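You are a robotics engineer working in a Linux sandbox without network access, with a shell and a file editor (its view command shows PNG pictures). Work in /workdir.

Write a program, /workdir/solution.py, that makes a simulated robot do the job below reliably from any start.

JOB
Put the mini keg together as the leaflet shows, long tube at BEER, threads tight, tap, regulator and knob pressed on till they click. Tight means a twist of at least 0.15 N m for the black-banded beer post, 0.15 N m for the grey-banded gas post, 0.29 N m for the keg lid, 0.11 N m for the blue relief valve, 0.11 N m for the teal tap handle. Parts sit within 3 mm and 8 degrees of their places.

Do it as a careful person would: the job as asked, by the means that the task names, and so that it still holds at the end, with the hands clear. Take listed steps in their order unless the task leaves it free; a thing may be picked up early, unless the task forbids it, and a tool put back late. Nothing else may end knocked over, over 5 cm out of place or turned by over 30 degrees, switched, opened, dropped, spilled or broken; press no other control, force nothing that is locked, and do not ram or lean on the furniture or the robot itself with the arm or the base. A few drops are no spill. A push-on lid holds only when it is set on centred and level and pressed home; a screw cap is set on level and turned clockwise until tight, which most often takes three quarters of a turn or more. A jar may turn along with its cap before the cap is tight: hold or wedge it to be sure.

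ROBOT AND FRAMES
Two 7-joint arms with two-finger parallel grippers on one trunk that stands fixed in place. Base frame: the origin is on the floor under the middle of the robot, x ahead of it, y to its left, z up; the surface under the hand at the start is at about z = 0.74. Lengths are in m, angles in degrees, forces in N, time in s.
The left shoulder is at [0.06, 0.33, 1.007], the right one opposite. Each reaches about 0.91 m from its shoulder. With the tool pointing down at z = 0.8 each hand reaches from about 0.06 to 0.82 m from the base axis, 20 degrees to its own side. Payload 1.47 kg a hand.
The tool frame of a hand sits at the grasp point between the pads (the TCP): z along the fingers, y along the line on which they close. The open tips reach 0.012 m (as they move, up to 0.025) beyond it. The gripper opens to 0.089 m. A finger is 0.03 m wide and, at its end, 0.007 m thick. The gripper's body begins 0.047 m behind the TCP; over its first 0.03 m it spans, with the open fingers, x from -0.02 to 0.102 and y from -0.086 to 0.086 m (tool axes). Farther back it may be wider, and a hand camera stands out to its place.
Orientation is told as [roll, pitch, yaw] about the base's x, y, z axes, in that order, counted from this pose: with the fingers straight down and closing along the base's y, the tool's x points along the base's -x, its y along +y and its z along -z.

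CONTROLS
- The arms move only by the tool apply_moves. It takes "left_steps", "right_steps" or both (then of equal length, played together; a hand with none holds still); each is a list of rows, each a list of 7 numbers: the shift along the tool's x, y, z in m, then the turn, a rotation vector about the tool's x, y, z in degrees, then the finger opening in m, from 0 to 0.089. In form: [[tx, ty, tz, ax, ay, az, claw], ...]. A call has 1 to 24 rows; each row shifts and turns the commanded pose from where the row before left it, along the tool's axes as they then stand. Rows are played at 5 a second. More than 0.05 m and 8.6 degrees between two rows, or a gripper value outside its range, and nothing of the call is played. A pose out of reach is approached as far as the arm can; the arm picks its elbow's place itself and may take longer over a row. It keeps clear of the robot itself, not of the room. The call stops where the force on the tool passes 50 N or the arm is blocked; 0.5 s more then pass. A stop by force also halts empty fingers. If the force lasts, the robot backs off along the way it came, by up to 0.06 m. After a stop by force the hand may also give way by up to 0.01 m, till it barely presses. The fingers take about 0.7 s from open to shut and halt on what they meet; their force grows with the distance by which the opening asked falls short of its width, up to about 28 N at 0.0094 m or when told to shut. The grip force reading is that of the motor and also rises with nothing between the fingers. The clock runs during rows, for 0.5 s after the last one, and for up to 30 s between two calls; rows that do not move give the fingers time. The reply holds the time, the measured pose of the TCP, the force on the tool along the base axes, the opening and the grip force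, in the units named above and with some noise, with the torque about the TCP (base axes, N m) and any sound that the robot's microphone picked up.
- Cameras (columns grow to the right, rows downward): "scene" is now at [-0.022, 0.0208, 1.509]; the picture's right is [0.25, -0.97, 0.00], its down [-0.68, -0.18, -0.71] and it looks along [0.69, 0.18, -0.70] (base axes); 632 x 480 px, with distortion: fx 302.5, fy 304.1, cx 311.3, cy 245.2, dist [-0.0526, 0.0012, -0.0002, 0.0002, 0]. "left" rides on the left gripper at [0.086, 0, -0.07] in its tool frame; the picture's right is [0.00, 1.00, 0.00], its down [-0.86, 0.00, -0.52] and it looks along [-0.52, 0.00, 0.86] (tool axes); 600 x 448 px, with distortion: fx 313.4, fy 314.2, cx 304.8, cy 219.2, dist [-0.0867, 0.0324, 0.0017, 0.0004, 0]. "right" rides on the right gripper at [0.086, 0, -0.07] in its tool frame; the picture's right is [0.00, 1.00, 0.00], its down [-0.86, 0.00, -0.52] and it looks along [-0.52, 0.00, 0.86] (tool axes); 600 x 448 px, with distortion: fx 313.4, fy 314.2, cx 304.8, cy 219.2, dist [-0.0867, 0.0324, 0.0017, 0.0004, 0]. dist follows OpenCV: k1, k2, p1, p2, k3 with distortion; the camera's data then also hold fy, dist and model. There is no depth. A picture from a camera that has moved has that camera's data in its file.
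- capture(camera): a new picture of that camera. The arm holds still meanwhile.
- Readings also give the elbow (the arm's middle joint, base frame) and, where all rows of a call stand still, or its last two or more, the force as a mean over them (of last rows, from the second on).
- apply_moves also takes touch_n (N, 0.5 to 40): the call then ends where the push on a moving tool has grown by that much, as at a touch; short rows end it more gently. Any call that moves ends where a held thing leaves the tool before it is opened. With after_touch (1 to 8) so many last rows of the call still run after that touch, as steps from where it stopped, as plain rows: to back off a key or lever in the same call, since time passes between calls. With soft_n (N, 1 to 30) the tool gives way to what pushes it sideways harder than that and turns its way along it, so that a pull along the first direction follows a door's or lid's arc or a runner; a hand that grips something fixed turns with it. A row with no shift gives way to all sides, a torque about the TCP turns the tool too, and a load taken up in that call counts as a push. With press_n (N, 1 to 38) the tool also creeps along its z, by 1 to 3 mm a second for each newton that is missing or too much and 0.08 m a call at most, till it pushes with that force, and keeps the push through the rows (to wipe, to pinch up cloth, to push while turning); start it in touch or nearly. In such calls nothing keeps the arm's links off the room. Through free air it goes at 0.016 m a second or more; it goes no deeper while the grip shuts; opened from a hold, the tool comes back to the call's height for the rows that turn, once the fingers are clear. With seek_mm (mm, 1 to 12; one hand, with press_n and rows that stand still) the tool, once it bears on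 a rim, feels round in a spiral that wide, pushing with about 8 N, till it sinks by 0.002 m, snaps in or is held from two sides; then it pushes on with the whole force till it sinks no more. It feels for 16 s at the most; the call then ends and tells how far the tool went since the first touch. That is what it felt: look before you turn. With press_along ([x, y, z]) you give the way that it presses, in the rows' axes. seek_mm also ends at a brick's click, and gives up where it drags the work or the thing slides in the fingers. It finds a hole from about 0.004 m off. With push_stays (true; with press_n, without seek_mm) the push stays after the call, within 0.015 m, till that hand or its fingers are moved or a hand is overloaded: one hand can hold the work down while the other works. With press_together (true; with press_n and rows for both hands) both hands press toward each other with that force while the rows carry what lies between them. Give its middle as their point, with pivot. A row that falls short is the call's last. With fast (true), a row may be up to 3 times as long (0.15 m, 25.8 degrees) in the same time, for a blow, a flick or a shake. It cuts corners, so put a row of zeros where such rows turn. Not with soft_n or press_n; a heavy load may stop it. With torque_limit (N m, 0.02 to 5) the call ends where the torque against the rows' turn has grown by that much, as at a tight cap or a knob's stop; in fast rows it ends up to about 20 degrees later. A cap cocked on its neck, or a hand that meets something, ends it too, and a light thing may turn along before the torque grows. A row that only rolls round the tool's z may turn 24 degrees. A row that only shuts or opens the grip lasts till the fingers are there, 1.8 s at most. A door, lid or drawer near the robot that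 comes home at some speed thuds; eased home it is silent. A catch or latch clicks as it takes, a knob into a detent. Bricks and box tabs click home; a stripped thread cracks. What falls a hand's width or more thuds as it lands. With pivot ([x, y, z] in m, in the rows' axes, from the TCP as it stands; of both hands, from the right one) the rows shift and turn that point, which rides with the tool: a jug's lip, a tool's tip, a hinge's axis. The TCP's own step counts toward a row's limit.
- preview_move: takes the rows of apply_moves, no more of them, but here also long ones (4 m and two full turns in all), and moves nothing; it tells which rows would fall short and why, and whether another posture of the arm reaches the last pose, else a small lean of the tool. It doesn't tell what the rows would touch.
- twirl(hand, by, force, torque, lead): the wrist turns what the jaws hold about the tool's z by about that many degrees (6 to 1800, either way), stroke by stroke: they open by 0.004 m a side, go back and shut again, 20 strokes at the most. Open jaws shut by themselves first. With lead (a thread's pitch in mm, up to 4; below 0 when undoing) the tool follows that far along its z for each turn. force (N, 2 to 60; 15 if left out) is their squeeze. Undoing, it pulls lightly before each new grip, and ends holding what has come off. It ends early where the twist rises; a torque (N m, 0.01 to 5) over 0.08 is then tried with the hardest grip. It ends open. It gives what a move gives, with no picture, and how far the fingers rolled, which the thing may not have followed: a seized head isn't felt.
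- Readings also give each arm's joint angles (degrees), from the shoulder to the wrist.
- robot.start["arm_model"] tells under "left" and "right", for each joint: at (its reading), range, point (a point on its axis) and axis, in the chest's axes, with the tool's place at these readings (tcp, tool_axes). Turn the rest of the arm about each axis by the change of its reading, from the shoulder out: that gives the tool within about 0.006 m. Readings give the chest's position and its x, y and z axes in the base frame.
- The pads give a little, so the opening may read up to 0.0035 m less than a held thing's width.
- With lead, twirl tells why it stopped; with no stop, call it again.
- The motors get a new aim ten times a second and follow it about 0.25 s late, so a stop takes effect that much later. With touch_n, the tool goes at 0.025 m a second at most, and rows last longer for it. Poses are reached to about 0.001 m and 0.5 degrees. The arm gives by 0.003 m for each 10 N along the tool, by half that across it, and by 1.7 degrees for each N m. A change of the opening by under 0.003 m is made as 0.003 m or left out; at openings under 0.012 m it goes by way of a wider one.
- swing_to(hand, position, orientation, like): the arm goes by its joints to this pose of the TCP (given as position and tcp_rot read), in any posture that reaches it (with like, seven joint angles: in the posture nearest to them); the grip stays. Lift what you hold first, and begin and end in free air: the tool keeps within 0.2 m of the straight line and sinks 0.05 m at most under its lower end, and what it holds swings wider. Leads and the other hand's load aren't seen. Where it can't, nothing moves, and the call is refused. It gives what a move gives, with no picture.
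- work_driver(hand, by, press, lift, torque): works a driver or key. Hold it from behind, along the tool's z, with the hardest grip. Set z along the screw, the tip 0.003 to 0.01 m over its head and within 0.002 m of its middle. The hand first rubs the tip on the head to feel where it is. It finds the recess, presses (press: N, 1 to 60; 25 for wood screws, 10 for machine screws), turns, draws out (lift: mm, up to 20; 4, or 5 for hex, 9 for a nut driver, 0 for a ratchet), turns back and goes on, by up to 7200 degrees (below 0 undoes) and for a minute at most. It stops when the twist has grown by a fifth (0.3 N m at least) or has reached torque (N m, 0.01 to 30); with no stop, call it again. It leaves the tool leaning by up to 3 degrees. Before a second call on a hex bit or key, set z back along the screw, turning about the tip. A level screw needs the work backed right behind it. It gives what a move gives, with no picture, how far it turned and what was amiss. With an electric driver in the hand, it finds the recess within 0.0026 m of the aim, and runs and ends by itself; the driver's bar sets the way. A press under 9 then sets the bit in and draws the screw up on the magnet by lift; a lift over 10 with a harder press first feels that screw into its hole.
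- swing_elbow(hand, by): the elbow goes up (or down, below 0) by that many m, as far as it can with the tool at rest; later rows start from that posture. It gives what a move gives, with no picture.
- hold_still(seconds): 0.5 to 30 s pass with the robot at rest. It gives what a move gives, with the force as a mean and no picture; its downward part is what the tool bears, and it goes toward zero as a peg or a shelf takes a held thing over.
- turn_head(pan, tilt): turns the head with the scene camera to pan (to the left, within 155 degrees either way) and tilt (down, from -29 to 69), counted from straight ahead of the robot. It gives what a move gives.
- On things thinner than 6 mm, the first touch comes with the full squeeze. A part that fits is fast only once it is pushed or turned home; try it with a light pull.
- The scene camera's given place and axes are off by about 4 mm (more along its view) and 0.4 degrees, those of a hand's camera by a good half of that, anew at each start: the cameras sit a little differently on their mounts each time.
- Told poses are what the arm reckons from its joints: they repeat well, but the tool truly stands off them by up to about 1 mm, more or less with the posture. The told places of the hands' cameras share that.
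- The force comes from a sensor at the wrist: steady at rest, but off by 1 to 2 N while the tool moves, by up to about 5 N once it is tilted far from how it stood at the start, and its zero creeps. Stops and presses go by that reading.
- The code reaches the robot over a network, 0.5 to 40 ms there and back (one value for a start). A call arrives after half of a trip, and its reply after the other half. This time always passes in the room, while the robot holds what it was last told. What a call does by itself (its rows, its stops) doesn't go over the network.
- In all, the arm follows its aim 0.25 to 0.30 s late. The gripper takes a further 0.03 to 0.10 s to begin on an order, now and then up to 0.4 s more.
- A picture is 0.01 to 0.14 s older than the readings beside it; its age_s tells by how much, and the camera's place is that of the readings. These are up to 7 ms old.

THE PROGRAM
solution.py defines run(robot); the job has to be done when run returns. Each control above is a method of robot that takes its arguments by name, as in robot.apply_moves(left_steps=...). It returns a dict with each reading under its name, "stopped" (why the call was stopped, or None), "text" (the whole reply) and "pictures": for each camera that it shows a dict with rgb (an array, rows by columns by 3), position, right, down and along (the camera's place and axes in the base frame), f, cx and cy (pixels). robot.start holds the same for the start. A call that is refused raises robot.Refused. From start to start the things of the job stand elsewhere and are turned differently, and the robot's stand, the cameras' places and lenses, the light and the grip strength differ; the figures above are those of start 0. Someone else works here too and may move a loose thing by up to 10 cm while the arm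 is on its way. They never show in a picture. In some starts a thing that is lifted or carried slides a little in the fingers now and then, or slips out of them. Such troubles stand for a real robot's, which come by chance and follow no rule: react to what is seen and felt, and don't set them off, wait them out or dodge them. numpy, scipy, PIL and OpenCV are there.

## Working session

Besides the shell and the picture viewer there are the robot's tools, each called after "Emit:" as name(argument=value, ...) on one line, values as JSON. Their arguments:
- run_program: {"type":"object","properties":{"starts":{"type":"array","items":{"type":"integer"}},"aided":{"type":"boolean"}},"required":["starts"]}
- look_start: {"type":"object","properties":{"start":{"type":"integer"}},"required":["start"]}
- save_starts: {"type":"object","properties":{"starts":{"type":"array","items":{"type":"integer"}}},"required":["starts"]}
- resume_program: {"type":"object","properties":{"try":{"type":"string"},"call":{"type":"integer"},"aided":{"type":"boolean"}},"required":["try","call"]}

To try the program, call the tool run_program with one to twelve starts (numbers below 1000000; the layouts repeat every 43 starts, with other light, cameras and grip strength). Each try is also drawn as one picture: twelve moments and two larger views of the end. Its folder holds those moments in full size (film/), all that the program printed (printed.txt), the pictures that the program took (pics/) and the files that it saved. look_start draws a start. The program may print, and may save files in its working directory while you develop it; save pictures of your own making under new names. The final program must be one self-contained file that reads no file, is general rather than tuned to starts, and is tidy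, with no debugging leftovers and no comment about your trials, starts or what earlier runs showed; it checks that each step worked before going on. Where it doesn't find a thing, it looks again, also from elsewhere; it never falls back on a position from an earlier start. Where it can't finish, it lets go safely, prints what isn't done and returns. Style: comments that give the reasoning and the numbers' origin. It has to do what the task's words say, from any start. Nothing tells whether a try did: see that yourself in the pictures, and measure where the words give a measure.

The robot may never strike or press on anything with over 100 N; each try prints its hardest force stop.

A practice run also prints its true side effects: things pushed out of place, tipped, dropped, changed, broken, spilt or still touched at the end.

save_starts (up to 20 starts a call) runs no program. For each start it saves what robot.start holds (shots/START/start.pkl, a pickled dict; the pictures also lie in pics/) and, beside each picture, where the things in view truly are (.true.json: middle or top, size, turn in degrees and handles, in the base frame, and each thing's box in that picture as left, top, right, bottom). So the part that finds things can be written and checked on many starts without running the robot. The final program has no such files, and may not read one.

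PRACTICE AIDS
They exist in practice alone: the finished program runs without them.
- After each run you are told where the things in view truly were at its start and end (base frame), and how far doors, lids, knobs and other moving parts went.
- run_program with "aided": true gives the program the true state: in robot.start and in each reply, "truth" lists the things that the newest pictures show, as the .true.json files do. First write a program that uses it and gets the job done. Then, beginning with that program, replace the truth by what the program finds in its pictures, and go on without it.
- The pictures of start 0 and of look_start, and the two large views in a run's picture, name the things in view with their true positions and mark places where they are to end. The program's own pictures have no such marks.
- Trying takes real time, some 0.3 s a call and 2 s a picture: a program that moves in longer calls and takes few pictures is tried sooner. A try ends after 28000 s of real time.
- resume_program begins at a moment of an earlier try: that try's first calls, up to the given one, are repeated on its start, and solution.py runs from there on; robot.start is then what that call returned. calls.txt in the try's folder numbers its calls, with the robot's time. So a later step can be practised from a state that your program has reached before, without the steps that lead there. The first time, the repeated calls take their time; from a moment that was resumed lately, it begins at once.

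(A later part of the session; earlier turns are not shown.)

```bash
cd /workdir; ls; wc -l src/*; cat tmp/build.sh; cat tmp/ed.py; cat src/a_head.py src/b1_shape.py
```

```text
pics
runs
shots
solution.py
src
start0
tmp
   62 src/a_head.py
  139 src/b1_shape.py
   68 src/b2_steps.py
  105 src/b3_hand.py
  119 src/c_view.py
  218 src/d_fit.py
  161 src/e_arm.py
  139 src/f_plan.py
  329 src/g_job.py
  109 src/z_dev.py
 1449 total
#!/bin/sh
# usage: build.sh final | dev [True|False]
cd /workdir
if [ "$1" = final ]; then cat src/[a-y]*.py > solution.py; else (cat src/[a-z]*.py; echo "CHEAT=${2:-False}"; [ -n "$3" ] && cat $3) > solution.py; fi
python3 -c "import ast;ast.parse(open('solution.py').read())" && wc -l solution.py
def sub(f,a,b,cnt=1):
    f='/workdir/src/'+f; s=open(f).read(); assert a in s,(f,a); open(f,'w').write(s.replace(a,b,cnt))
def cut(f,a,b,new):
    """replace from the start of a up to the start of b"""
    f='/workdir/src/'+f; s=open(f).read(); i=s.index(a); j=s.index(b,i+1) if b else len(s); open(f,'w').write(s[:i]+new+s[j:])
"""Assembles the mini keg in the leaflet's order with two arms and their hand cameras.

Every part is a turned solid. It is found by matching its outline and paint in pictures, taken with a
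grip that is planned round the other things, looked at again over its place, set down by touch, and
then screwed tight or pressed home. Lengths are in m, angles in degrees. The sizes of the keg and its
parts were measured on the kit; those of the robot come from its description.
"""
from collections import namedtuple
from functools import lru_cache

import cv2
import numpy as np
from scipy.optimize import least_squares
from scipy.spatial.transform import Rotation

MM = 0.001
UP = np.array([0.0, 0.0, 1.0])
TABLE = 0.74


class Mishap(Exception):
    """A step did not go as planned; it is tried again after a new look."""


def wrap(angle):
    return (angle + 180.0) % 360.0 - 180.0


def unit(v):
    return v / np.maximum(np.linalg.norm(v, axis=-1, keepdims=True), 1e-12)


def level(azimuth):
    """Horizontal unit vector(s) at an azimuth."""
    a = np.radians(azimuth)
    return np.stack([np.cos(a), np.sin(a), 0 * a], -1)


def bearing(v):
    return np.degrees(np.arctan2(v[..., 1], v[..., 0]))


def at_height(point, z):
    return np.array([point[0], point[1], z])


def apart(a, b):
    """Horizontal distance."""
    return np.linalg.norm(a[..., :2] - b[..., :2], axis=-1)


def mesh(*lines):
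    return np.stack(np.meshgrid(*lines, indexing="ij"), -1).reshape(-1, len(lines))


def around(span, step):
    return np.arange(-round(span / step), round(span / step) + 1) * step


def square_grid(span, step):
    """Horizontal offsets."""
    return mesh(around(span, step), around(span, step), [0.0])


# ---------------------------------------------------------------------------------------------- shapes

PAINTS = ["steel", "dark", "grey", "white", "red", "blue", "teal", "yellow"]


class Shape:
    """A turned solid. Bands are (top, radius below, radius above, paint) in mm from the foot up;
    bores are the radii of the openings in its foot and its top."""

    def __init__(self, bands, bores=(0, 0), ring=False):
        lows = [0] + [band[0] for band in bands[:-1]]
        self.bands = [(z * MM, top * MM, r0 * MM, r1 * MM, paint) for z, (top, r0, r1, paint) in zip(lows, bands)]
        self.bores = [r * MM for r in bores]
        self.ring = ring
        self.height = self.bands[-1][1]
        self.radius = max(max(band[2:4]) for band in self.bands)
        self.templates = {}

    def radius_at(self, z):
        heights = [h for band in self.bands for h in (band[0], band[1] - 1e-6)]
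        return np.interp(z, heights, [r for band in self.bands for r in band[2:4]], left=0, right=0)

    def skin(self, foot, axis):
        """Rings of points over the surface."""
        first = unit(np.cross(axis, level(90.0) if abs(axis[2]) > 0.5 else UP))
        ring = level(np.arange(0, 360, 30.0)) @ [first, np.cross(axis, first), axis]
        return foot + np.vstack([ring * max(r0, r1) + axis * z for z0, z1, r0, r1, _ in self.bands
                                 for z in np.linspace(z0, z1, 2 + int((z1 - z0) / 0.03))])

    def in_sight(self, points, eye):
        """Marches from each point toward the eye and tells whether the solid is out of the way."""
        rays = points[:, None] + unit(eye - points)[:, None] * np.geomspace(0.7 * MM, 0.15, 24)[:, None]
        return (np.hypot(rays[..., 0], rays[..., 1]) > self.radius_at(rays[..., 2]) - 0.1 * MM).all(1)

    def outline(self, eye, spacing):
        """Points and tangents on the contours and rims seen from an eye in the shape's xz plane."""
        points, tangents = [], []

        def facing(z, r, slope, cosine):
            return eye[0] * cosine - r - slope * (eye[2] - z) > 0

        def rim(z, r, slopes=None):
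            count = max(8, int(2 * np.pi * r / spacing))
            out = level((np.arange(count) + 0.5) * 360 / count)
            if slopes:  # a smooth joint shows only where the surface turns away there
                out = out[facing(z, r, slopes[0], out[:, 0]) != facing(z, r, slopes[1], out[:, 0])]
            points.append(out * r + UP * z)
            tangents.append(np.cross(UP, out) * 2 * np.pi * r / count)

        below = None
        for z0, z1, r0, r1, paint in self.bands:
            slope, count = (r1 - r0) / (z1 - z0), min(14, max(1, round((z1 - z0) / spacing)))
            z = z0 + (np.arange(count) + 0.5) * (z1 - z0) / count
            cosine = (r0 + slope * (eye[2] - z0)) / max(eye[0], 1e-6)
            for side in (-1, 1) if abs(cosine) < 1 else ():
                out = level(side * np.degrees(np.arccos(cosine)))
                points.append(np.outer(r0 + slope * (z - z0), out) + np.outer(z, UP))
                tangents.append(np.tile((out * slope + UP) * (z1 - z0) / count, (count, 1)))
            step = below is not None and abs(below[0] - r0) > 0.4 * MM
            rim(z0, r0, (below[1], slope) if below and not step and below[2] == paint else None)
            if step:
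                rim(z0, below[0])
            below = (r1, slope, paint)
        rim(self.height, below[0])
        for z, r in zip((0, self.height), self.bores):
            if r:
                rim(z, r)
        points, tangents = np.vstack(points), np.vstack(tangents)
        seen = self.in_sight(points, eye)
        return points[seen], tangents[seen]

    def patches(self, eye, count):
        """Points spread evenly over what the eye sees of the surface, with normals and paints."""
        rings = []  # height, radius, normal's radial and axial part, area, paint
        inner = self.bores[0]
        rings += [] if self.ring or not inner else [(0, inner / 2, 0, -1, inner ** 2, "dark")]
        below = "dark"
        for z0, z1, r0, r1, paint in self.bands + [(self.height, self.height, self.bores[1], 0, None)]:
            for share in (0.3, 0.7):
                r = inner + share * (r0 - inner)
                rings.append((z0, r, 0, np.sign(inner - r0), r * abs(r0 - inner), paint if r0 > inner else below))
                if paint:
                    r = r0 + share * (r1 - r0)
                    rings.append((z0 + share * (z1 - z0), r, 1, (r0 - r1) / (z1 - z0), r * (z1 - z0), paint))
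            inner, below = r1, paint
        if self.bores[1] and not self.ring:
            rings.append((self.height, self.bores[1] / 2, 0, 1, self.bores[1] ** 2, "dark"))
        out = level(np.arange(7.5, 360, 15.0))
        points = np.vstack([out * r + UP * z for z, r, *_ in rings])
        normals = np.vstack([(out * radial + UP * axial) * area for _, _, radial, axial, area, _ in rings])
        paints = np.repeat([PAINTS.index(ring[5] or "dark") for ring in rings], len(out))
        shown = np.maximum((normals * unit(eye - points)).sum(1), 0) * self.in_sight(points, eye)
        picks = np.searchsorted(np.cumsum(shown), (np.arange(count) + 0.5) / count * shown.sum())
        return points[picks], unit(normals[picks]), paints[picks]

    def template(self, angle, distance, fine):
        """Outline and patches for an eye at this angle (degrees) off the axis and this distance from the middle."""
        key = (angle, distance, fine)
        if key not in self.templates:
            eye = UP * self.height / 2 + distance * np.array([np.sin(np.radians(angle)), 0, np.cos(np.radians(angle))])
            spacing = max(self.radius / 3, 3 * MM) / (2.5 if fine else 1)
            self.templates[key] = self.outline(eye, spacing) + self.patches(eye, 48 if fine else 20)
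        return self.templates[key]


def tube_shape(length):
    return Shape([(length - 5, 3.8, 3.8, "steel"), (length, 7, 7, "steel")], (2.6, 2.6))


def post_shape(band):
    return Shape([(18, 12.9, 12.9, "steel"), (25, 10.8, 10.8, band), (37, 9.7, 9.7, "steel"), (40, 9.7, 8, "steel")],
                 (7, 3))


SHAPES = {
    "long tube": tube_shape(145),
    "short tube": tube_shape(39),
    "poppet": Shape([(8, 2.3, 2.3, "white"), (17, 6.4, 6.4, "steel"), (19, 6.2, 6.2, "white"), (25, 6.2, 3, "white")]),
    "gas post": post_shape("grey"),
    "beer post": post_shape("dark"),
    "gasket": Shape([(6, 29, 29, "red")], (24, 24), ring=True),
    "lid": Shape([(18, 29, 29, "steel")], (23, 4.2)),
    "valve": Shape([(6, 3.5, 3.5, "yellow"), (15, 10.5, 10.5, "blue"), (21, 10.5, 8.5, "blue")]),
    "tap": Shape([(15, 16, 16, "dark"), (30, 13.5, 13.5, "dark"), (52, 10.2, 10.2, "steel"), (64, 4, 4, "steel")],
                 (10, 0)),
    "regulator": Shape([(15, 16, 16, "grey"), (32, 14, 14, "grey"), (52, 14, 14, "steel"), (64, 3.5, 3.5, "yellow")],
                       (10, 0)),
    "handle": Shape([(13, 10.3, 10.3, "teal"), (50, 10.3, 13, "teal"), (55, 13, 11, "teal")], (4.5, 0)),
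    "knob": Shape([(10, 14, 14, "yellow"), (15, 14, 12.5, "yellow")], (3.7, 0)),
}
PORT = Shape([(12, 8, 8, "steel")], (0, 4.3))
NECK = Shape([(16, 23, 23, "steel")], (0, 19.7))
BARREL = Shape([(168, 102, 102, "steel")], (0, 97))
FLANGE = Shape([(12, 8, 8, "steel"), (17, 7, 7, "steel")], (0, 2.6))  # a port with its tube in
# What sticks out sideways: its shape, how far from the axis it begins and at what height.
NOSES = {"tap": (Shape([(30, 4, 4, "steel")]), 11 * MM, 42 * MM),
         "regulator": (Shape([(11, 11, 11, "steel")]), 14 * MM, 41 * MM)}
```

```bash
cd /workdir; cat src/b2_steps.py src/b3_hand.py src/c_view.py
```

```text
# ---------------------------------------------------------------------------------------------- the job

DECK = 0.9  # the keg's top plate
STAND = 0.768  # top of the block that holds the long tube and the poppets
# Places across the keg, to the left of its neck as seen from the front, where the labels are.
BEER, MIDDLE, GAS = -0.068, 0.0, 0.068

# Heights of a part's foot: where it meets what takes it, where it comes to rest when set on, and where it ends.
# A thread has its pitch and the twist that the job asks for.
Step = namedtuple("Step", "kind site entry rest home fixing pitch twist", defaults=(None, 0, 0))
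STEPS = [
    Step("long tube", BEER, 0.912, 0.772, 0.772),
    Step("short tube", GAS, 0.912, 0.878, 0.878),
    Step("poppet", BEER, 0.917, 0.909, 0.909),
    Step("poppet", GAS, 0.917, 0.909, 0.909),
    Step("gas post", GAS, 0.934, 0.9045, 0.900, "screw", 1.5 * MM, 0.15),
    Step("beer post", BEER, 0.934, 0.9045, 0.900, "screw", 1.5 * MM, 0.15),
    Step("gasket", MIDDLE, 0.916, 0.915, 0.900),
    Step("lid", MIDDLE, 0.916, 0.916, 0.906, "screw", 3 * MM, 0.29),
    Step("valve", MIDDLE, 0.924, 0.923, 0.919, "screw", 1.1 * MM, 0.11),
    Step("tap", BEER, 0.940, 0.928, 0.927, "snap"),
    Step("regulator", GAS, 0.940, 0.928, 0.927, "snap"),
    Step("handle", BEER, 0.991, 0.989, 0.979, "screw", 3 * MM, 0.11),
    Step("knob", GAS, 0.991, 0.980, 0.979, "snap"),
]

# How each part is taken, in mm: its width between the pads, and how high over its foot the fingers'
# lowest corner stays. That is as low as the place on the keg allows: the posts' fingers pass over the
# keg's rim, and the tubes hang by their flanges. The gasket is taken by its wall, so it stays round.
GRIPS = {"long tube": (14, 137), "short tube": (14, 31), "poppet": (12, 10), "gas post": (25, 10.5),
         "beer post": (25, 10.5), "gasket": (9.5, 1), "lid": (58, 5), "valve": (21, 7.5), "tap": (27, 18),
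         "regulator": (28, 18), "handle": (26, 26), "knob": (28, 3)}
PINS = {"tap": (8, 53.5), "regulator": (7, 53.5)}
IN_STAND = {"long tube": 0.748, "poppet": 0.760}  # height of the foot
WALL = 24.2 * MM  # from the gasket's middle to the middle between two flat pads on its wall


class Piece:
    """A part and how it stands: its foot, its axis toward the top, and which way its spout or gauge points."""

    def __init__(self, kind, foot, axis=UP, nose=None):
        self.kind, self.shape = kind, SHAPES[kind]
        self.foot, self.axis, self.nose = foot, axis, nose

    @property
    def middle(self):
        return self.foot + self.axis * self.shape.height / 2

    def moved(self, turn, shift):
        return Piece(self.kind, turn @ self.foot + shift, turn @ self.axis, None if self.nose is None else turn @ self.nose)

    def solids(self):
        """The turned solids that it is made of, each as shape, foot and axis."""
        yield self.shape, self.foot, self.axis
        if self.nose is not None:
            shape, out, height = NOSES[self.kind]
            yield shape, self.foot + self.axis * height + self.nose * out, self.nose

    def points(self):
        return np.vstack([shape.skin(foot, axis) for shape, foot, axis in self.solids()])

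    def columns(self):
        """What it takes up, as columns from the table: the ends of a line, a radius round it, a top."""
        for shape, foot, axis in self.solids():
            top = foot + axis * shape.height
            yield [*foot[:2], *top[:2], shape.radius, max(foot[2], top[2]) + shape.radius * np.hypot(*axis[:2])]


# ---------------------------------------------------------------------------------------------- the hand
# A pose is x, y, z of the TCP, the heading of the side that bears the camera, and the tilt of the
# fingers from straight down toward that heading. So the fingers always close along a level line.

CAMERA = np.array([0.086, 0.0, -0.07])
SHUT_TIP = np.array([0.015, 0.0, 0.0224])  # the middle of the shut fingers' front edge, as the camera sees it
REACH = 0.638  # of the 0.648 that upper arm and forearm span


def tool_axes(heading, tilt):
    ahead, angle = level(heading), np.radians(tilt)[..., None]
    x, z = np.cos(angle) * ahead + np.sin(angle) * UP, np.sin(angle) * ahead - np.cos(angle) * UP
    return np.stack([x, np.cross(z, x), z], -1)


def axes_of(poses):
    return tool_axes(poses[..., 3], poses[..., 4])


def shifted(poses, shift):
    return poses + np.append(shift, [0, 0])


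def tip_depth(gap):
    """How far the finger tips reach beyond the TCP: they ride on 55 mm links, 12 mm beyond it when open."""
    return np.sqrt(0.055 ** 2 - (gap / 2 - 0.009) ** 2) - 0.030


def finger_boxes(gap):
    """The fingers as boxes (low corner, high corner) in the tool frame, measured from the pad's face and tip."""
    boxes = []
    for half, inner, outer, back, front in ((15, 0, 7, 10, 0), (15, 0, 11, 38, 10), (14, 1, 22, 48, 38),
                                            (14, 3, 36, 59, 48), (10, 3, 49, 85, 59)):
        box = np.array([[-half, inner, -back], [half, outer, -front]]) * MM + [0, gap / 2, tip_depth(gap)]
        boxes += [box, np.sort(box * [1, -1, 1], axis=0)]
    return boxes


# The gripper's body in two steps, the box on its back, the camera and its bracket, the round wrist as a cross.
BODY_BOXES = np.array([[[-23, -53, -85], [23, 53, -46]], [[-30, -50, -180], [30, 50, -85]],
                       [[-55, -16, -118], [-30, 16, -80]], [[76, -14, -97], [110, 14, -64]],
                       [[40, -6, -120], [76, 6, -96]], [[-39, -16, -290], [39, 16, -130]],
                       [[-28, -30, -290], [28, 30, -180]]]) * MM


def corners(box):
    return mesh(*box.T)


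@lru_cache(None)
def hand_points(gap):
    """Points over the hand's surface, closer together than a part is wide where it can meet one."""
    points = []
    for box in finger_boxes(gap) + list(BODY_BOXES):
        spacing = 0.016 if box[1, 2] > -0.07 else 0.028
        grid = mesh(*[np.linspace(low, high, 2 + int((high - low) / spacing)) for low, high in box.T])
        points.append(grid[((grid == box[0]) | (grid == box[1])).any(1)])
    return np.vstack(points)


def clearance(points, columns):
    """For each set of points, the least distance to the columns; below 0 inside one."""
    least = np.full(len(points), 0.1)
    x, y, z = np.moveaxis(points.astype(np.float32), -1, 0)
    lowest = z.min(1)
    for x0, y0, x1, y1, radius, top in columns:
        near = np.flatnonzero(lowest < top + 0.04)
        dx, dy, run_x, run_y = x[near] - x0, y[near] - y0, x1 - x0, y1 - y0
        share = np.clip((dx * run_x + dy * run_y) / (run_x ** 2 + run_y ** 2 + 1e-9), 0, 1)
        beside, above = np.hypot(dx - share * run_x, dy - share * run_y) - radius, z[near] - top
        distance = np.hypot(beside.clip(0), above.clip(0)) + np.maximum(beside, above).clip(None, 0)
        least[near] = np.minimum(least[near], distance.min(1))
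    return least


class Hold:
    """A standing part in the frame of a hand that takes it with this tilt, its nose turned from the heading."""

    def __init__(self, kind, tilt, turn=0.0, grip=None, slack=0.007):
        self.width, lowest = np.multiply(grip or GRIPS[kind], MM)
        # Open, the pads leave the slack to each side. From the rise on, the tips are over the part and its foot shows.
        self.opening = self.width + 2 * slack
        self.rise = max(0.035, SHAPES[kind].height - lowest + 0.015)
        # A tilted pad takes the part near its lower corner, 4 mm from its edge at the least.
        aside = -np.clip(0.024 * np.tan(np.radians(tilt)), -0.011, 0.011)
        height = lowest + (0.015 - abs(aside)) * abs(np.sin(np.radians(tilt)))
        back = tool_axes(0.0, tilt).T
        foot = np.array([aside, WALL if kind == "gasket" else 0, tip_depth(self.width)]) - back @ UP * height
        self.piece = Piece(kind, foot, back @ UP, back @ level(turn) if kind in NOSES else None)

    @property
    def tilt(self):
        """The hand's tilt at which the part is upright."""
        return np.degrees(np.arctan2(self.piece.axis[0], -self.piece.axis[2]))

    def heading(self, nose):
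        """The hand's heading at which the upright part's nose points that way."""
        return bearing(nose) - bearing(tool_axes(0.0, self.tilt) @ self.piece.nose)

    def poses(self, feet, headings):
        """The hand's poses that stand the part on these feet."""
        tilts = np.full(len(headings), self.tilt)
        return np.column_stack([feet - tool_axes(headings, tilts) @ self.piece.foot, headings, tilts])


# ---------------------------------------------------------------------------------------------- pictures

class View:
    """One picture, freed of its distortion, with maps of edge direction and of paint."""

    def __init__(self, picture, mount=np.zeros(6), hand=None):
        self.hand = hand  # position and axes of the tool that bears the camera
        self.focal = np.array([picture["f"], picture.get("fy", picture["f"])])
        self.centre = np.array([picture["cx"], picture["cy"]])
        left, _, right = np.linalg.svd(np.column_stack([picture["right"], picture["down"], picture["along"]]))
        self.told = np.array(picture["position"], float), left @ right
        self.remount(mount)
        lens = np.array([[self.focal[0], 0, self.centre[0]], [0, self.focal[1], self.centre[1]], [0, 0, 1]])
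        size = picture["rgb"].shape[1::-1]
        maps = cv2.initUndistortRectifyMap(lens, np.array(picture.get("dist", np.zeros(5))), None, lens, size, cv2.CV_32F)
        self.rgb = cv2.remap(picture["rgb"], *maps, cv2.INTER_CUBIC, borderMode=cv2.BORDER_REPLICATE).astype(np.float32)
        self.open = np.ones(self.rgb.shape[:2], np.float32)
        self.edges = {False: self.edge_map(1.0), True: self.edge_map(0.0)}
        self.paints = self.paint_maps()

    def remount(self, mount):
        """Applies the mount's error: a shift and a turn in the camera's own axes."""
        position, axes = self.told
        self.position = position + axes @ mount[:3]
        self.axes = axes @ Rotation.from_rotvec(mount[3:]).as_matrix()

    def edge_map(self, blur):
        """Edge direction as a doubled-angle vector whose length saturates with the relative contrast."""
        smooth = cv2.GaussianBlur(self.rgb, (0, 0), 0.7)
        local = cv2.GaussianBlur(self.rgb.mean(2), (0, 0), 3)[..., None] + 12
        gx, gy = (cv2.Scharr(smooth, cv2.CV_32F, *d, scale=1 / 32) / local for d in ((1, 0), (0, 1)))
        tensor = np.dstack([(gx * gx - gy * gy).sum(2), 2 * (gx * gy).sum(2), (gx * gx + gy * gy).sum(2)])
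        if blur:
            tensor = cv2.GaussianBlur(tensor, (0, 0), blur)
        power = tensor[..., 2:] + 1e-9
        return tensor[..., :2] / (np.sqrt(power) * (np.sqrt(power) + 0.12) if not blur else power + 0.08 ** 2)

    def paint_maps(self):
        """How much each pixel looks like each of PAINTS. In log colour ratios the wood lies at
        red/green 0.25 and blue/green -0.6, bare metal near 0 and 0; light is relative to the surroundings."""
        logs = np.log(cv2.GaussianBlur(self.rgb, (0, 0), 0.7).clip(0) + 4)
        red, blue = logs[..., 0] - logs[..., 1], logs[..., 2] - logs[..., 1]
        light = logs.max(2)
        around = cv2.medianBlur(cv2.resize(light * 45, None, fx=0.25, fy=0.25).astype(np.uint8), 25)
        self.light = light = light - cv2.resize(around, light.shape[::-1]) / np.float32(45)

        def ramp(value, low, high):
            return np.clip((value - low) / (high - low), 0, 1)

        plain = ramp(blue, -0.42, -0.2) * ramp(blue, 0.45, 0.25) * ramp(abs(red), 0.3, 0.18)
        return np.stack([plain * ramp(light, -1.8, -1.3), ramp(light, -0.45, -1.0),
                         np.maximum(plain, ramp(light, -0.2, -0.6) * ramp(red, 0.4, 0.3)), plain * ramp(light, -0.2, 0.15),
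                         ramp(red, 0.6, 0.8), ramp(blue, 0.2, 0.45) * ramp(red, -0.1, -0.35),
                         ramp(red, -0.25, -0.55) * ramp(abs(blue), 0.45, 0.25),
                         ramp(blue, -1.0, -1.5) * ramp(light, -0.25, 0.05) * ramp(red, 0.45, 0.33)])

    def hide(self, points):
        """Leaves the outline of these points out of all matching."""
        cv2.fillConvexPoly(self.open, cv2.convexHull(self.project(points).clip(-5e3, 5e3).astype(np.int32)), 0)

    def project(self, points):
        local = (points - self.position) @ self.axes
        return local[..., :2] / np.maximum(local[..., 2:], 1e-3) * self.focal + self.centre

    def ray(self, pixels):
        flat = (pixels - self.centre) / self.focal
        return np.concatenate([flat, np.ones_like(flat[..., :1])], -1) @ self.axes.T

    @staticmethod
    def sample(image, pixels):
        return cv2.remap(image, pixels.astype(np.float32), None, cv2.INTER_LINEAR)

    def frames(self, shape, feet, axes, fine):
        """Groups poses by the angle under which they are seen; yields their indices, frames and template."""
        sight = self.position - feet - axes * shape.height / 2
        distance = np.linalg.norm(sight, axis=1)
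        along = (sight * axes).sum(1)
        toward = unit(sight - axes * along[:, None] + 1e-9)
        frames = np.stack([toward, np.cross(axes, toward), axes], 1)
        angle = np.degrees(np.arccos(np.clip(along / distance, -1, 1)))
        # A fine search is local, so one template serves it and the score has no jumps.
        angle = np.full(len(feet), np.round(np.median(angle) / 2) * 2) if fine else np.round(angle / 8) * 8
        reach = round(float(np.median(distance)), 2) if fine else 0.3
        for value in np.unique(angle):
            group = np.flatnonzero(angle == value)
            for chunk in np.array_split(group, len(group) // 4000 + 1):
                yield chunk, frames[chunk], shape.template(value, reach, fine)

    def follows(self, points, tangents, fine, hidden_too=False):
        """For each set of points on lines: how well the picture's edges follow them (-1 to 1), and the share in view."""
        pixels = self.project(points)
        run = self.project(points + tangents) - pixels
        length = np.linalg.norm(run, axis=-1) + 1e-6
        shown = length if hidden_too else self.sample(self.open, pixels) * length
        edge = self.sample(self.edges[fine], pixels)
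        agree = edge[..., 0] * (run[..., 1] ** 2 - run[..., 0] ** 2) - 2 * edge[..., 1] * run[..., 0] * run[..., 1]
        return (agree / length ** 2 * shown).sum(1) / (shown.sum(1) + 1e-6), shown.sum(1) / length.sum(1)

    def match(self, shape, feet, axes, fine=False):
        """The same for the outline of a shape in each of many poses."""
        fit, seen = np.zeros(len(feet)), np.zeros(len(feet))
        for index, frames, (points, tangents, *_) in self.frames(shape, feet, np.broadcast_to(axes, feet.shape), fine):
            fit[index], seen[index] = self.follows(feet[index, None] + points @ frames, tangents @ frames, fine)
        return fit, seen

    def colour(self, shape, feet, axes):
        """For each pose, the share of the surface that has the right paint. Polished steel mirrors
        the wood from its sides, so it counts only where it faces up."""
        share = np.zeros(len(feet))
        height, width = self.open.shape
        for index, frames, (_, _, points, normals, paints) in self.frames(shape, feet, np.broadcast_to(axes, feet.shape), False):
            pixels = np.round(self.project(feet[index, None] + points @ frames)).astype(int)
            column, row = pixels[..., 0].clip(0, width - 1), pixels[..., 1].clip(0, height - 1)
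            weight = np.where((paints == 0) & (frames[:, :, 2] @ normals.T < 0.7), 0, self.open[row, column])
            weight *= (column == pixels[..., 0]) & (row == pixels[..., 1])
            share[index] = (self.paints[paints, row, column] * weight).sum(1) / (weight.sum(1) + 0.3)
        return share
```

```bash
cd /workdir; cat src/d_fit.py
```

```text
# ---------------------------------------------------------------------------------------------- finding things

def search(score, start, stages):
    """Grid searches, each round the best of the one before. A stage tells whether it uses the fine
    edges, then a span and a step for each parameter. Returns the best parameters and their score."""
    for fine, *ranges in stages:
        grid = start + mesh(*[around(*pair) for pair in ranges])
        values = score(grid, fine)
        start = grid[values.argmax()]
    return start, values.max()


def flat_stages(span, *still):
    """Stages for a search in x and y down to 0.1 mm; a pixel is about 0.5 mm at close range."""
    return [(fine, (reach, step), (reach, step), *still)
            for fine, reach, step in ((False, span, 0.7 * MM), (True, 1.2 * MM, 0.3 * MM), (True, 0.3 * MM, 0.1 * MM))]


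def locate(view, shape, foot, span, axis=UP):
    """The shape's place near that foot, at the same height, and how well it fits there."""
    def score(feet, fine):
        fit, seen = view.match(shape, feet, axis, fine)
        return fit * np.minimum(seen / 0.6, 1)
    return search(score, foot, flat_stages(span, (0, 1)))


def finger_tip(views):
    """The pixel at which the tip of the shut fingers shows, the same in all pictures of one hand."""
    points = SHUT_TIP + np.vstack([mesh([0], [-6.2, 6.2], np.arange(-13, 0, 2)), mesh([0], [-5.5, -4, -2.5, 2.5, 4, 5.5], [0])]) * MM
    tangents = np.array([[0, 0, 2]] * 14 + [[0, 2, 0]] * 6) * MM

    def score(shifts, fine):
        return sum(view.follows(view.hand[0] + (points + shifts[:, None]) @ view.hand[1].T, tangents @ view.hand[1].T, fine, True)[0]
                   for view in views)
    shift, _ = search(score, np.zeros(3), [(False, (0, 1), (0.007, 0.3 * MM), (0.011, 0.5 * MM)),
                                           (True, (0, 1), (0.5 * MM, 0.05 * MM), (MM, 0.1 * MM))])
    return views[0].project(views[0].hand[0] + views[0].hand[1] @ (SHUT_TIP + shift))


class Keg:
    """Where the keg stands (x, y and the way its back faces) and what is on it so far."""

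    def __init__(self):
        self.place = np.zeros(3)
        self.tops = {BEER: (PORT, DECK), MIDDLE: (NECK, DECK), GAS: (PORT, DECK)}  # shape and its foot's height

    def site(self, site, z, places=None):
        places = self.place if places is None else places
        return places * [1, 1, 0] + site * level(places[..., 2] + 90) + z * UP

    def columns(self):
        middle, back, left = self.site(MIDDLE, 0), level(self.place[2]), level(self.place[2] + 90)
        yield [*middle[:2], *middle[:2], 0.102, DECK]
        rim = middle + 0.0995 * level(np.arange(0, 361, 20.0))
        yield from ([*a[:2], *b[:2], 0.003, 0.908] for a, b in zip(rim, rim[1:]))
        yield [*(middle + 0.09 * back + 0.045 * left)[:2], *(middle + 0.09 * back - 0.045 * left)[:2], 0.014, 0.947]
        for site, (shape, z) in self.tops.items():
            yield [*self.site(site, 0)[:2], *self.site(site, 0)[:2], shape.radius, z + shape.height]

    def hides(self, eye, points):
        """Whether the lines of sight to these points run through the barrel."""
        middle, sight = self.site(MIDDLE, 0), eye - points
        below_top = np.clip((DECK - points[:, 2]) / sight[:, 2], 0, 1)
        nearest = ((middle - points) * sight)[:, :2].sum(1) / ((sight[:, :2] ** 2).sum(1) + 1e-9)
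        return (apart(points + sight * np.clip(nearest, 0, below_top)[:, None], middle) < 0.102) & (below_top > 0)

    def score(self, views, places, fine=False, barrel=False):
        total, weight = 0.0, 0.5
        features = list(self.tops.items()) + ([(MIDDLE, (BARREL, TABLE))] * 2 if barrel else [])
        for view in views:
            for site, (shape, z) in features:
                fit, seen = view.match(shape, self.site(site, z, places), UP, fine)
                total, weight = total + fit * seen, weight + seen
        return total / weight

    def spot(self, view):
        """Finds the barrel anywhere on the table in front of the robot, in the head's picture."""
        def score(feet, fine):
            fit, seen = view.match(BARREL, feet, UP, fine)
            return fit * seen
        foot, fit = search(score, np.array([0.6, 0, TABLE]),
                           [(False, (0.27, 0.003), (0.4, 0.003), (0, 1)), (True, (0.003, MM), (0.003, MM), (0, 1))])
        self.place[:2] = foot[:2]
        return fit

    def fit(self, views, span, turn):
        """The place that suits what is on top of the keg best, within that span and turn, and its score."""
        return search(lambda places, fine: self.score(views, places, fine), self.place,
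                      [(False, (span, 1.5 * MM), (span, 1.5 * MM), (turn, 1.5)),
                       (True, (1.2 * MM, 0.4 * MM), (1.2 * MM, 0.4 * MM), (min(turn, 1), 0.5))])

    def calibrate(self, views, tip):
        """Fits the keg's place together with the error of the camera's mount, which views from three
        sides and the pixel of the shut fingers' tip tell apart. The mount is off by some 3 mm and
        0.005 rad; the finger tip is good to half a pixel, the keg, through the arm's own errors, to one."""
        unknowns = np.append(np.zeros(6), self.place)
        for span in (0.009, 0.002):
            sightings = []
            for view in views:
                for site, (shape, z) in self.tops.items():
                    foot, fit = locate(view, shape, self.site(site, z), span)
                    if fit > 0.25:
                        sightings.append((view, site, z + shape.height, view.project(foot + UP * shape.height)))

            def misfit(x):
                for view in views:
                    view.remount(x[:6])
                pixels = [view.project(self.site(site, z, x[6:])) - pixel for view, site, z, pixel in sightings]
                fingers = views[0].project(views[0].hand[0] + views[0].hand[1] @ SHUT_TIP) - tip
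                return np.concatenate([np.ravel(pixels), fingers / 0.5, x[:3] / 0.003, x[3:6] / 0.005])

            if len(sightings) < 6:
                raise Mishap("the keg's openings were not seen")
            unknowns = least_squares(misfit, unknowns, x_scale=[MM] * 8 + [0.1], loss="soft_l1", f_scale=2).x
            misfit(unknowns)
            self.place = unknowns[6:]
        return unknowns[:6]


class Leaflet:
    """The leaflet, 0.42 wide, leans back by 30 degrees on a riser 0.1 high; parts can stand close to it.
    Its place is the middle of the riser's front edge and the way its back faces."""
    LINES = np.array([[[0, -0.22, 0.828], [0, 0.22, 0.828]], [[0.007, -0.21, 0.84], [0.007, 0.21, 0.84]],
                      [[0.007, -0.21, 0.84], [0.16, -0.21, 1.105]], [[0.007, 0.21, 0.84], [0.16, 0.21, 1.105]],
                      [[0.16, -0.21, 1.105], [0.16, 0.21, 1.105]]])

    def __init__(self):
        self.place = np.array([2.0, 0, 0])

    def fit(self, views, start, span, turn):
        run = (self.LINES[:, 1] - self.LINES[:, 0]) / 20
        points = (self.LINES[:, :1] + run[:, None] * np.arange(0.5, 20)[:, None]).reshape(-1, 3)

        def score(places, fine):
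            frames = np.stack([level(places[:, 2]), level(places[:, 2] + 90), 0 * places + UP], 1)
            world, tangents = (places * [1, 1, 0])[:, None] + points @ frames, np.repeat(run, 20, 0) @ frames
            fits = np.array([view.follows(world, tangents, fine) for view in views])
            return fits.prod(1).sum(0) / (fits[:, 1].sum(0) + 0.3)
        self.place, fit = search(score, start, [(False, (span, span / 16), (span, span / 16), (turn, turn / 8)),
                                                (True, (span / 16, span / 64), (span / 16, span / 64), (1, 0.5))])
        return fit

    def clearance(self, points):
        offset = points - self.place * [1, 1, 0]
        back, aside, z = offset @ level(self.place[2]), offset @ level(self.place[2] + 90), points[..., 2]
        face = np.maximum(np.maximum(-back, z - 1.105), (z - 0.84) * 0.5 - back * 0.866)
        return np.maximum(face, abs(aside) - 0.22).min(1)


def likeness(views, keg, kind, feet, axes=UP, noses=None, fine=False):
    """How much the pictures look as if that part stood there: edge fit times paint, averaged over the
    views that show the place. About 0.5 for the right part, under 0.25 for bare wood."""
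    shape, total, weight = SHAPES[kind], 0.0, 0.3
    for view in views:
        fit, seen = view.match(shape, feet, axes, fine)
        if noses is not None:
            nose, out, height = NOSES[kind]
            more, shown = view.match(nose, feet + axes * height + noses * out, noses, fine)
            fit = (fit + 0.5 * more * shown) / 1.5
        share = (seen > 0.6) * seen * ~keg.hides(view.position, feet + axes * shape.height * 0.8)
        total, weight = total + share * fit * view.colour(shape, feet, axes), weight + share
    return total / weight


def standing(views, keg, kind, spots, count):
    """The likeliest places among the spots for an upright part, each with its score."""
    shape, paint = SHAPES[kind], np.zeros(len(spots))
    for view in views:
        near = np.flatnonzero((abs(view.project(spots) - view.centre) < view.centre + 20).all(1))
        if len(near):
            paint[near] = np.maximum(paint[near], view.colour(shape, spots[near], UP))
    spots = (spots[paint > 0.25][:, None] + mesh([-MM, MM], [-MM, MM], [0])).reshape(-1, 3)
    scores, found = likeness(views, keg, kind, spots) if len(spots) else np.zeros(1), []
    while len(found) < count and scores.max() > 0.05:
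        foot = spots[scores.argmax()]
        scores[apart(spots, foot) < 0.015] = 0
        found.append(refit(views, keg, Piece(kind, foot), 0.002))
    return found


def in_hand(view, held):
    """The held part as the picture shows it, in the tool frame. The pads keep it in their middle, but it
    can sit elsewhere along them, and the long tube, which hangs by its thin flange, can lean either way."""
    position, axes = view.hand
    along, top = unit(np.cross(held.axis, [0, 1, 0])), held.foot + held.axis * held.shape.height
    lean = 7 if held.kind == "long tube" else 0

    def posed(x):
        axis = Rotation.from_rotvec(np.outer(x[:, 1], along) + np.outer(x[:, 2], [0, 1, 0]), degrees=True).apply(held.axis)
        return top + np.outer(x[:, 0], along) - axis * held.shape.height, axis

    def score(x, fine):
        feet, axis = posed(x)
        feet = position + feet @ axes.T
        fit, seen = view.match(held.shape, feet, axis @ axes.T, fine)
        if lean:  # a tube's end is little of its outline, but it alone tells the lean toward the camera
            out = level(np.linspace(-60, 60, 7)) @ [unit(along * along[0]), [0, 1, 0], [0, 0, 0]] @ axes.T
            fit += 0.3 * view.follows(feet[:, None] + 3.8 * MM * out, np.cross(axes @ held.axis, out) * MM, fine)[0]
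        return fit * np.minimum(seen / 0.6, 1) - 0.02 * (x[:, 0] / 0.003) ** 2 - 0.002 * x[:, 2] ** 2
    best, fit = search(score, np.zeros(3), [(False, (0.004, 0.5 * MM), (lean, 0.4), (lean, 0.4)),
                                            (True, (0.5 * MM, 0.1 * MM), (lean / 14, 0.1), (lean / 14, 0.1))])
    feet, axis = posed(best[None])
    return Piece(held.kind, feet[0], axis[0], held.nose) if fit > 0.2 else held


def refit(views, keg, piece, span):
    """Fits an upright part's place within that span, and its nose's way. Returns its score and the part."""
    foot, score = search(lambda feet, fine: likeness(views, keg, piece.kind, feet), piece.foot,
                         [(False, (span, 0.7 * MM), (span, 0.7 * MM), (0, 1))])
    if piece.kind not in NOSES:
        return score, Piece(piece.kind, foot)

    def with_nose(x, fine):
        return likeness(views, keg, piece.kind, x[:, :3], UP, level(x[:, 3]), fine)
    best, score = search(with_nose, np.append(foot, 0), [(False, (MM, MM), (MM, MM), (0, 1), (180, 4))])
    return score, Piece(piece.kind, best[:3], UP, level(best[3]))
```

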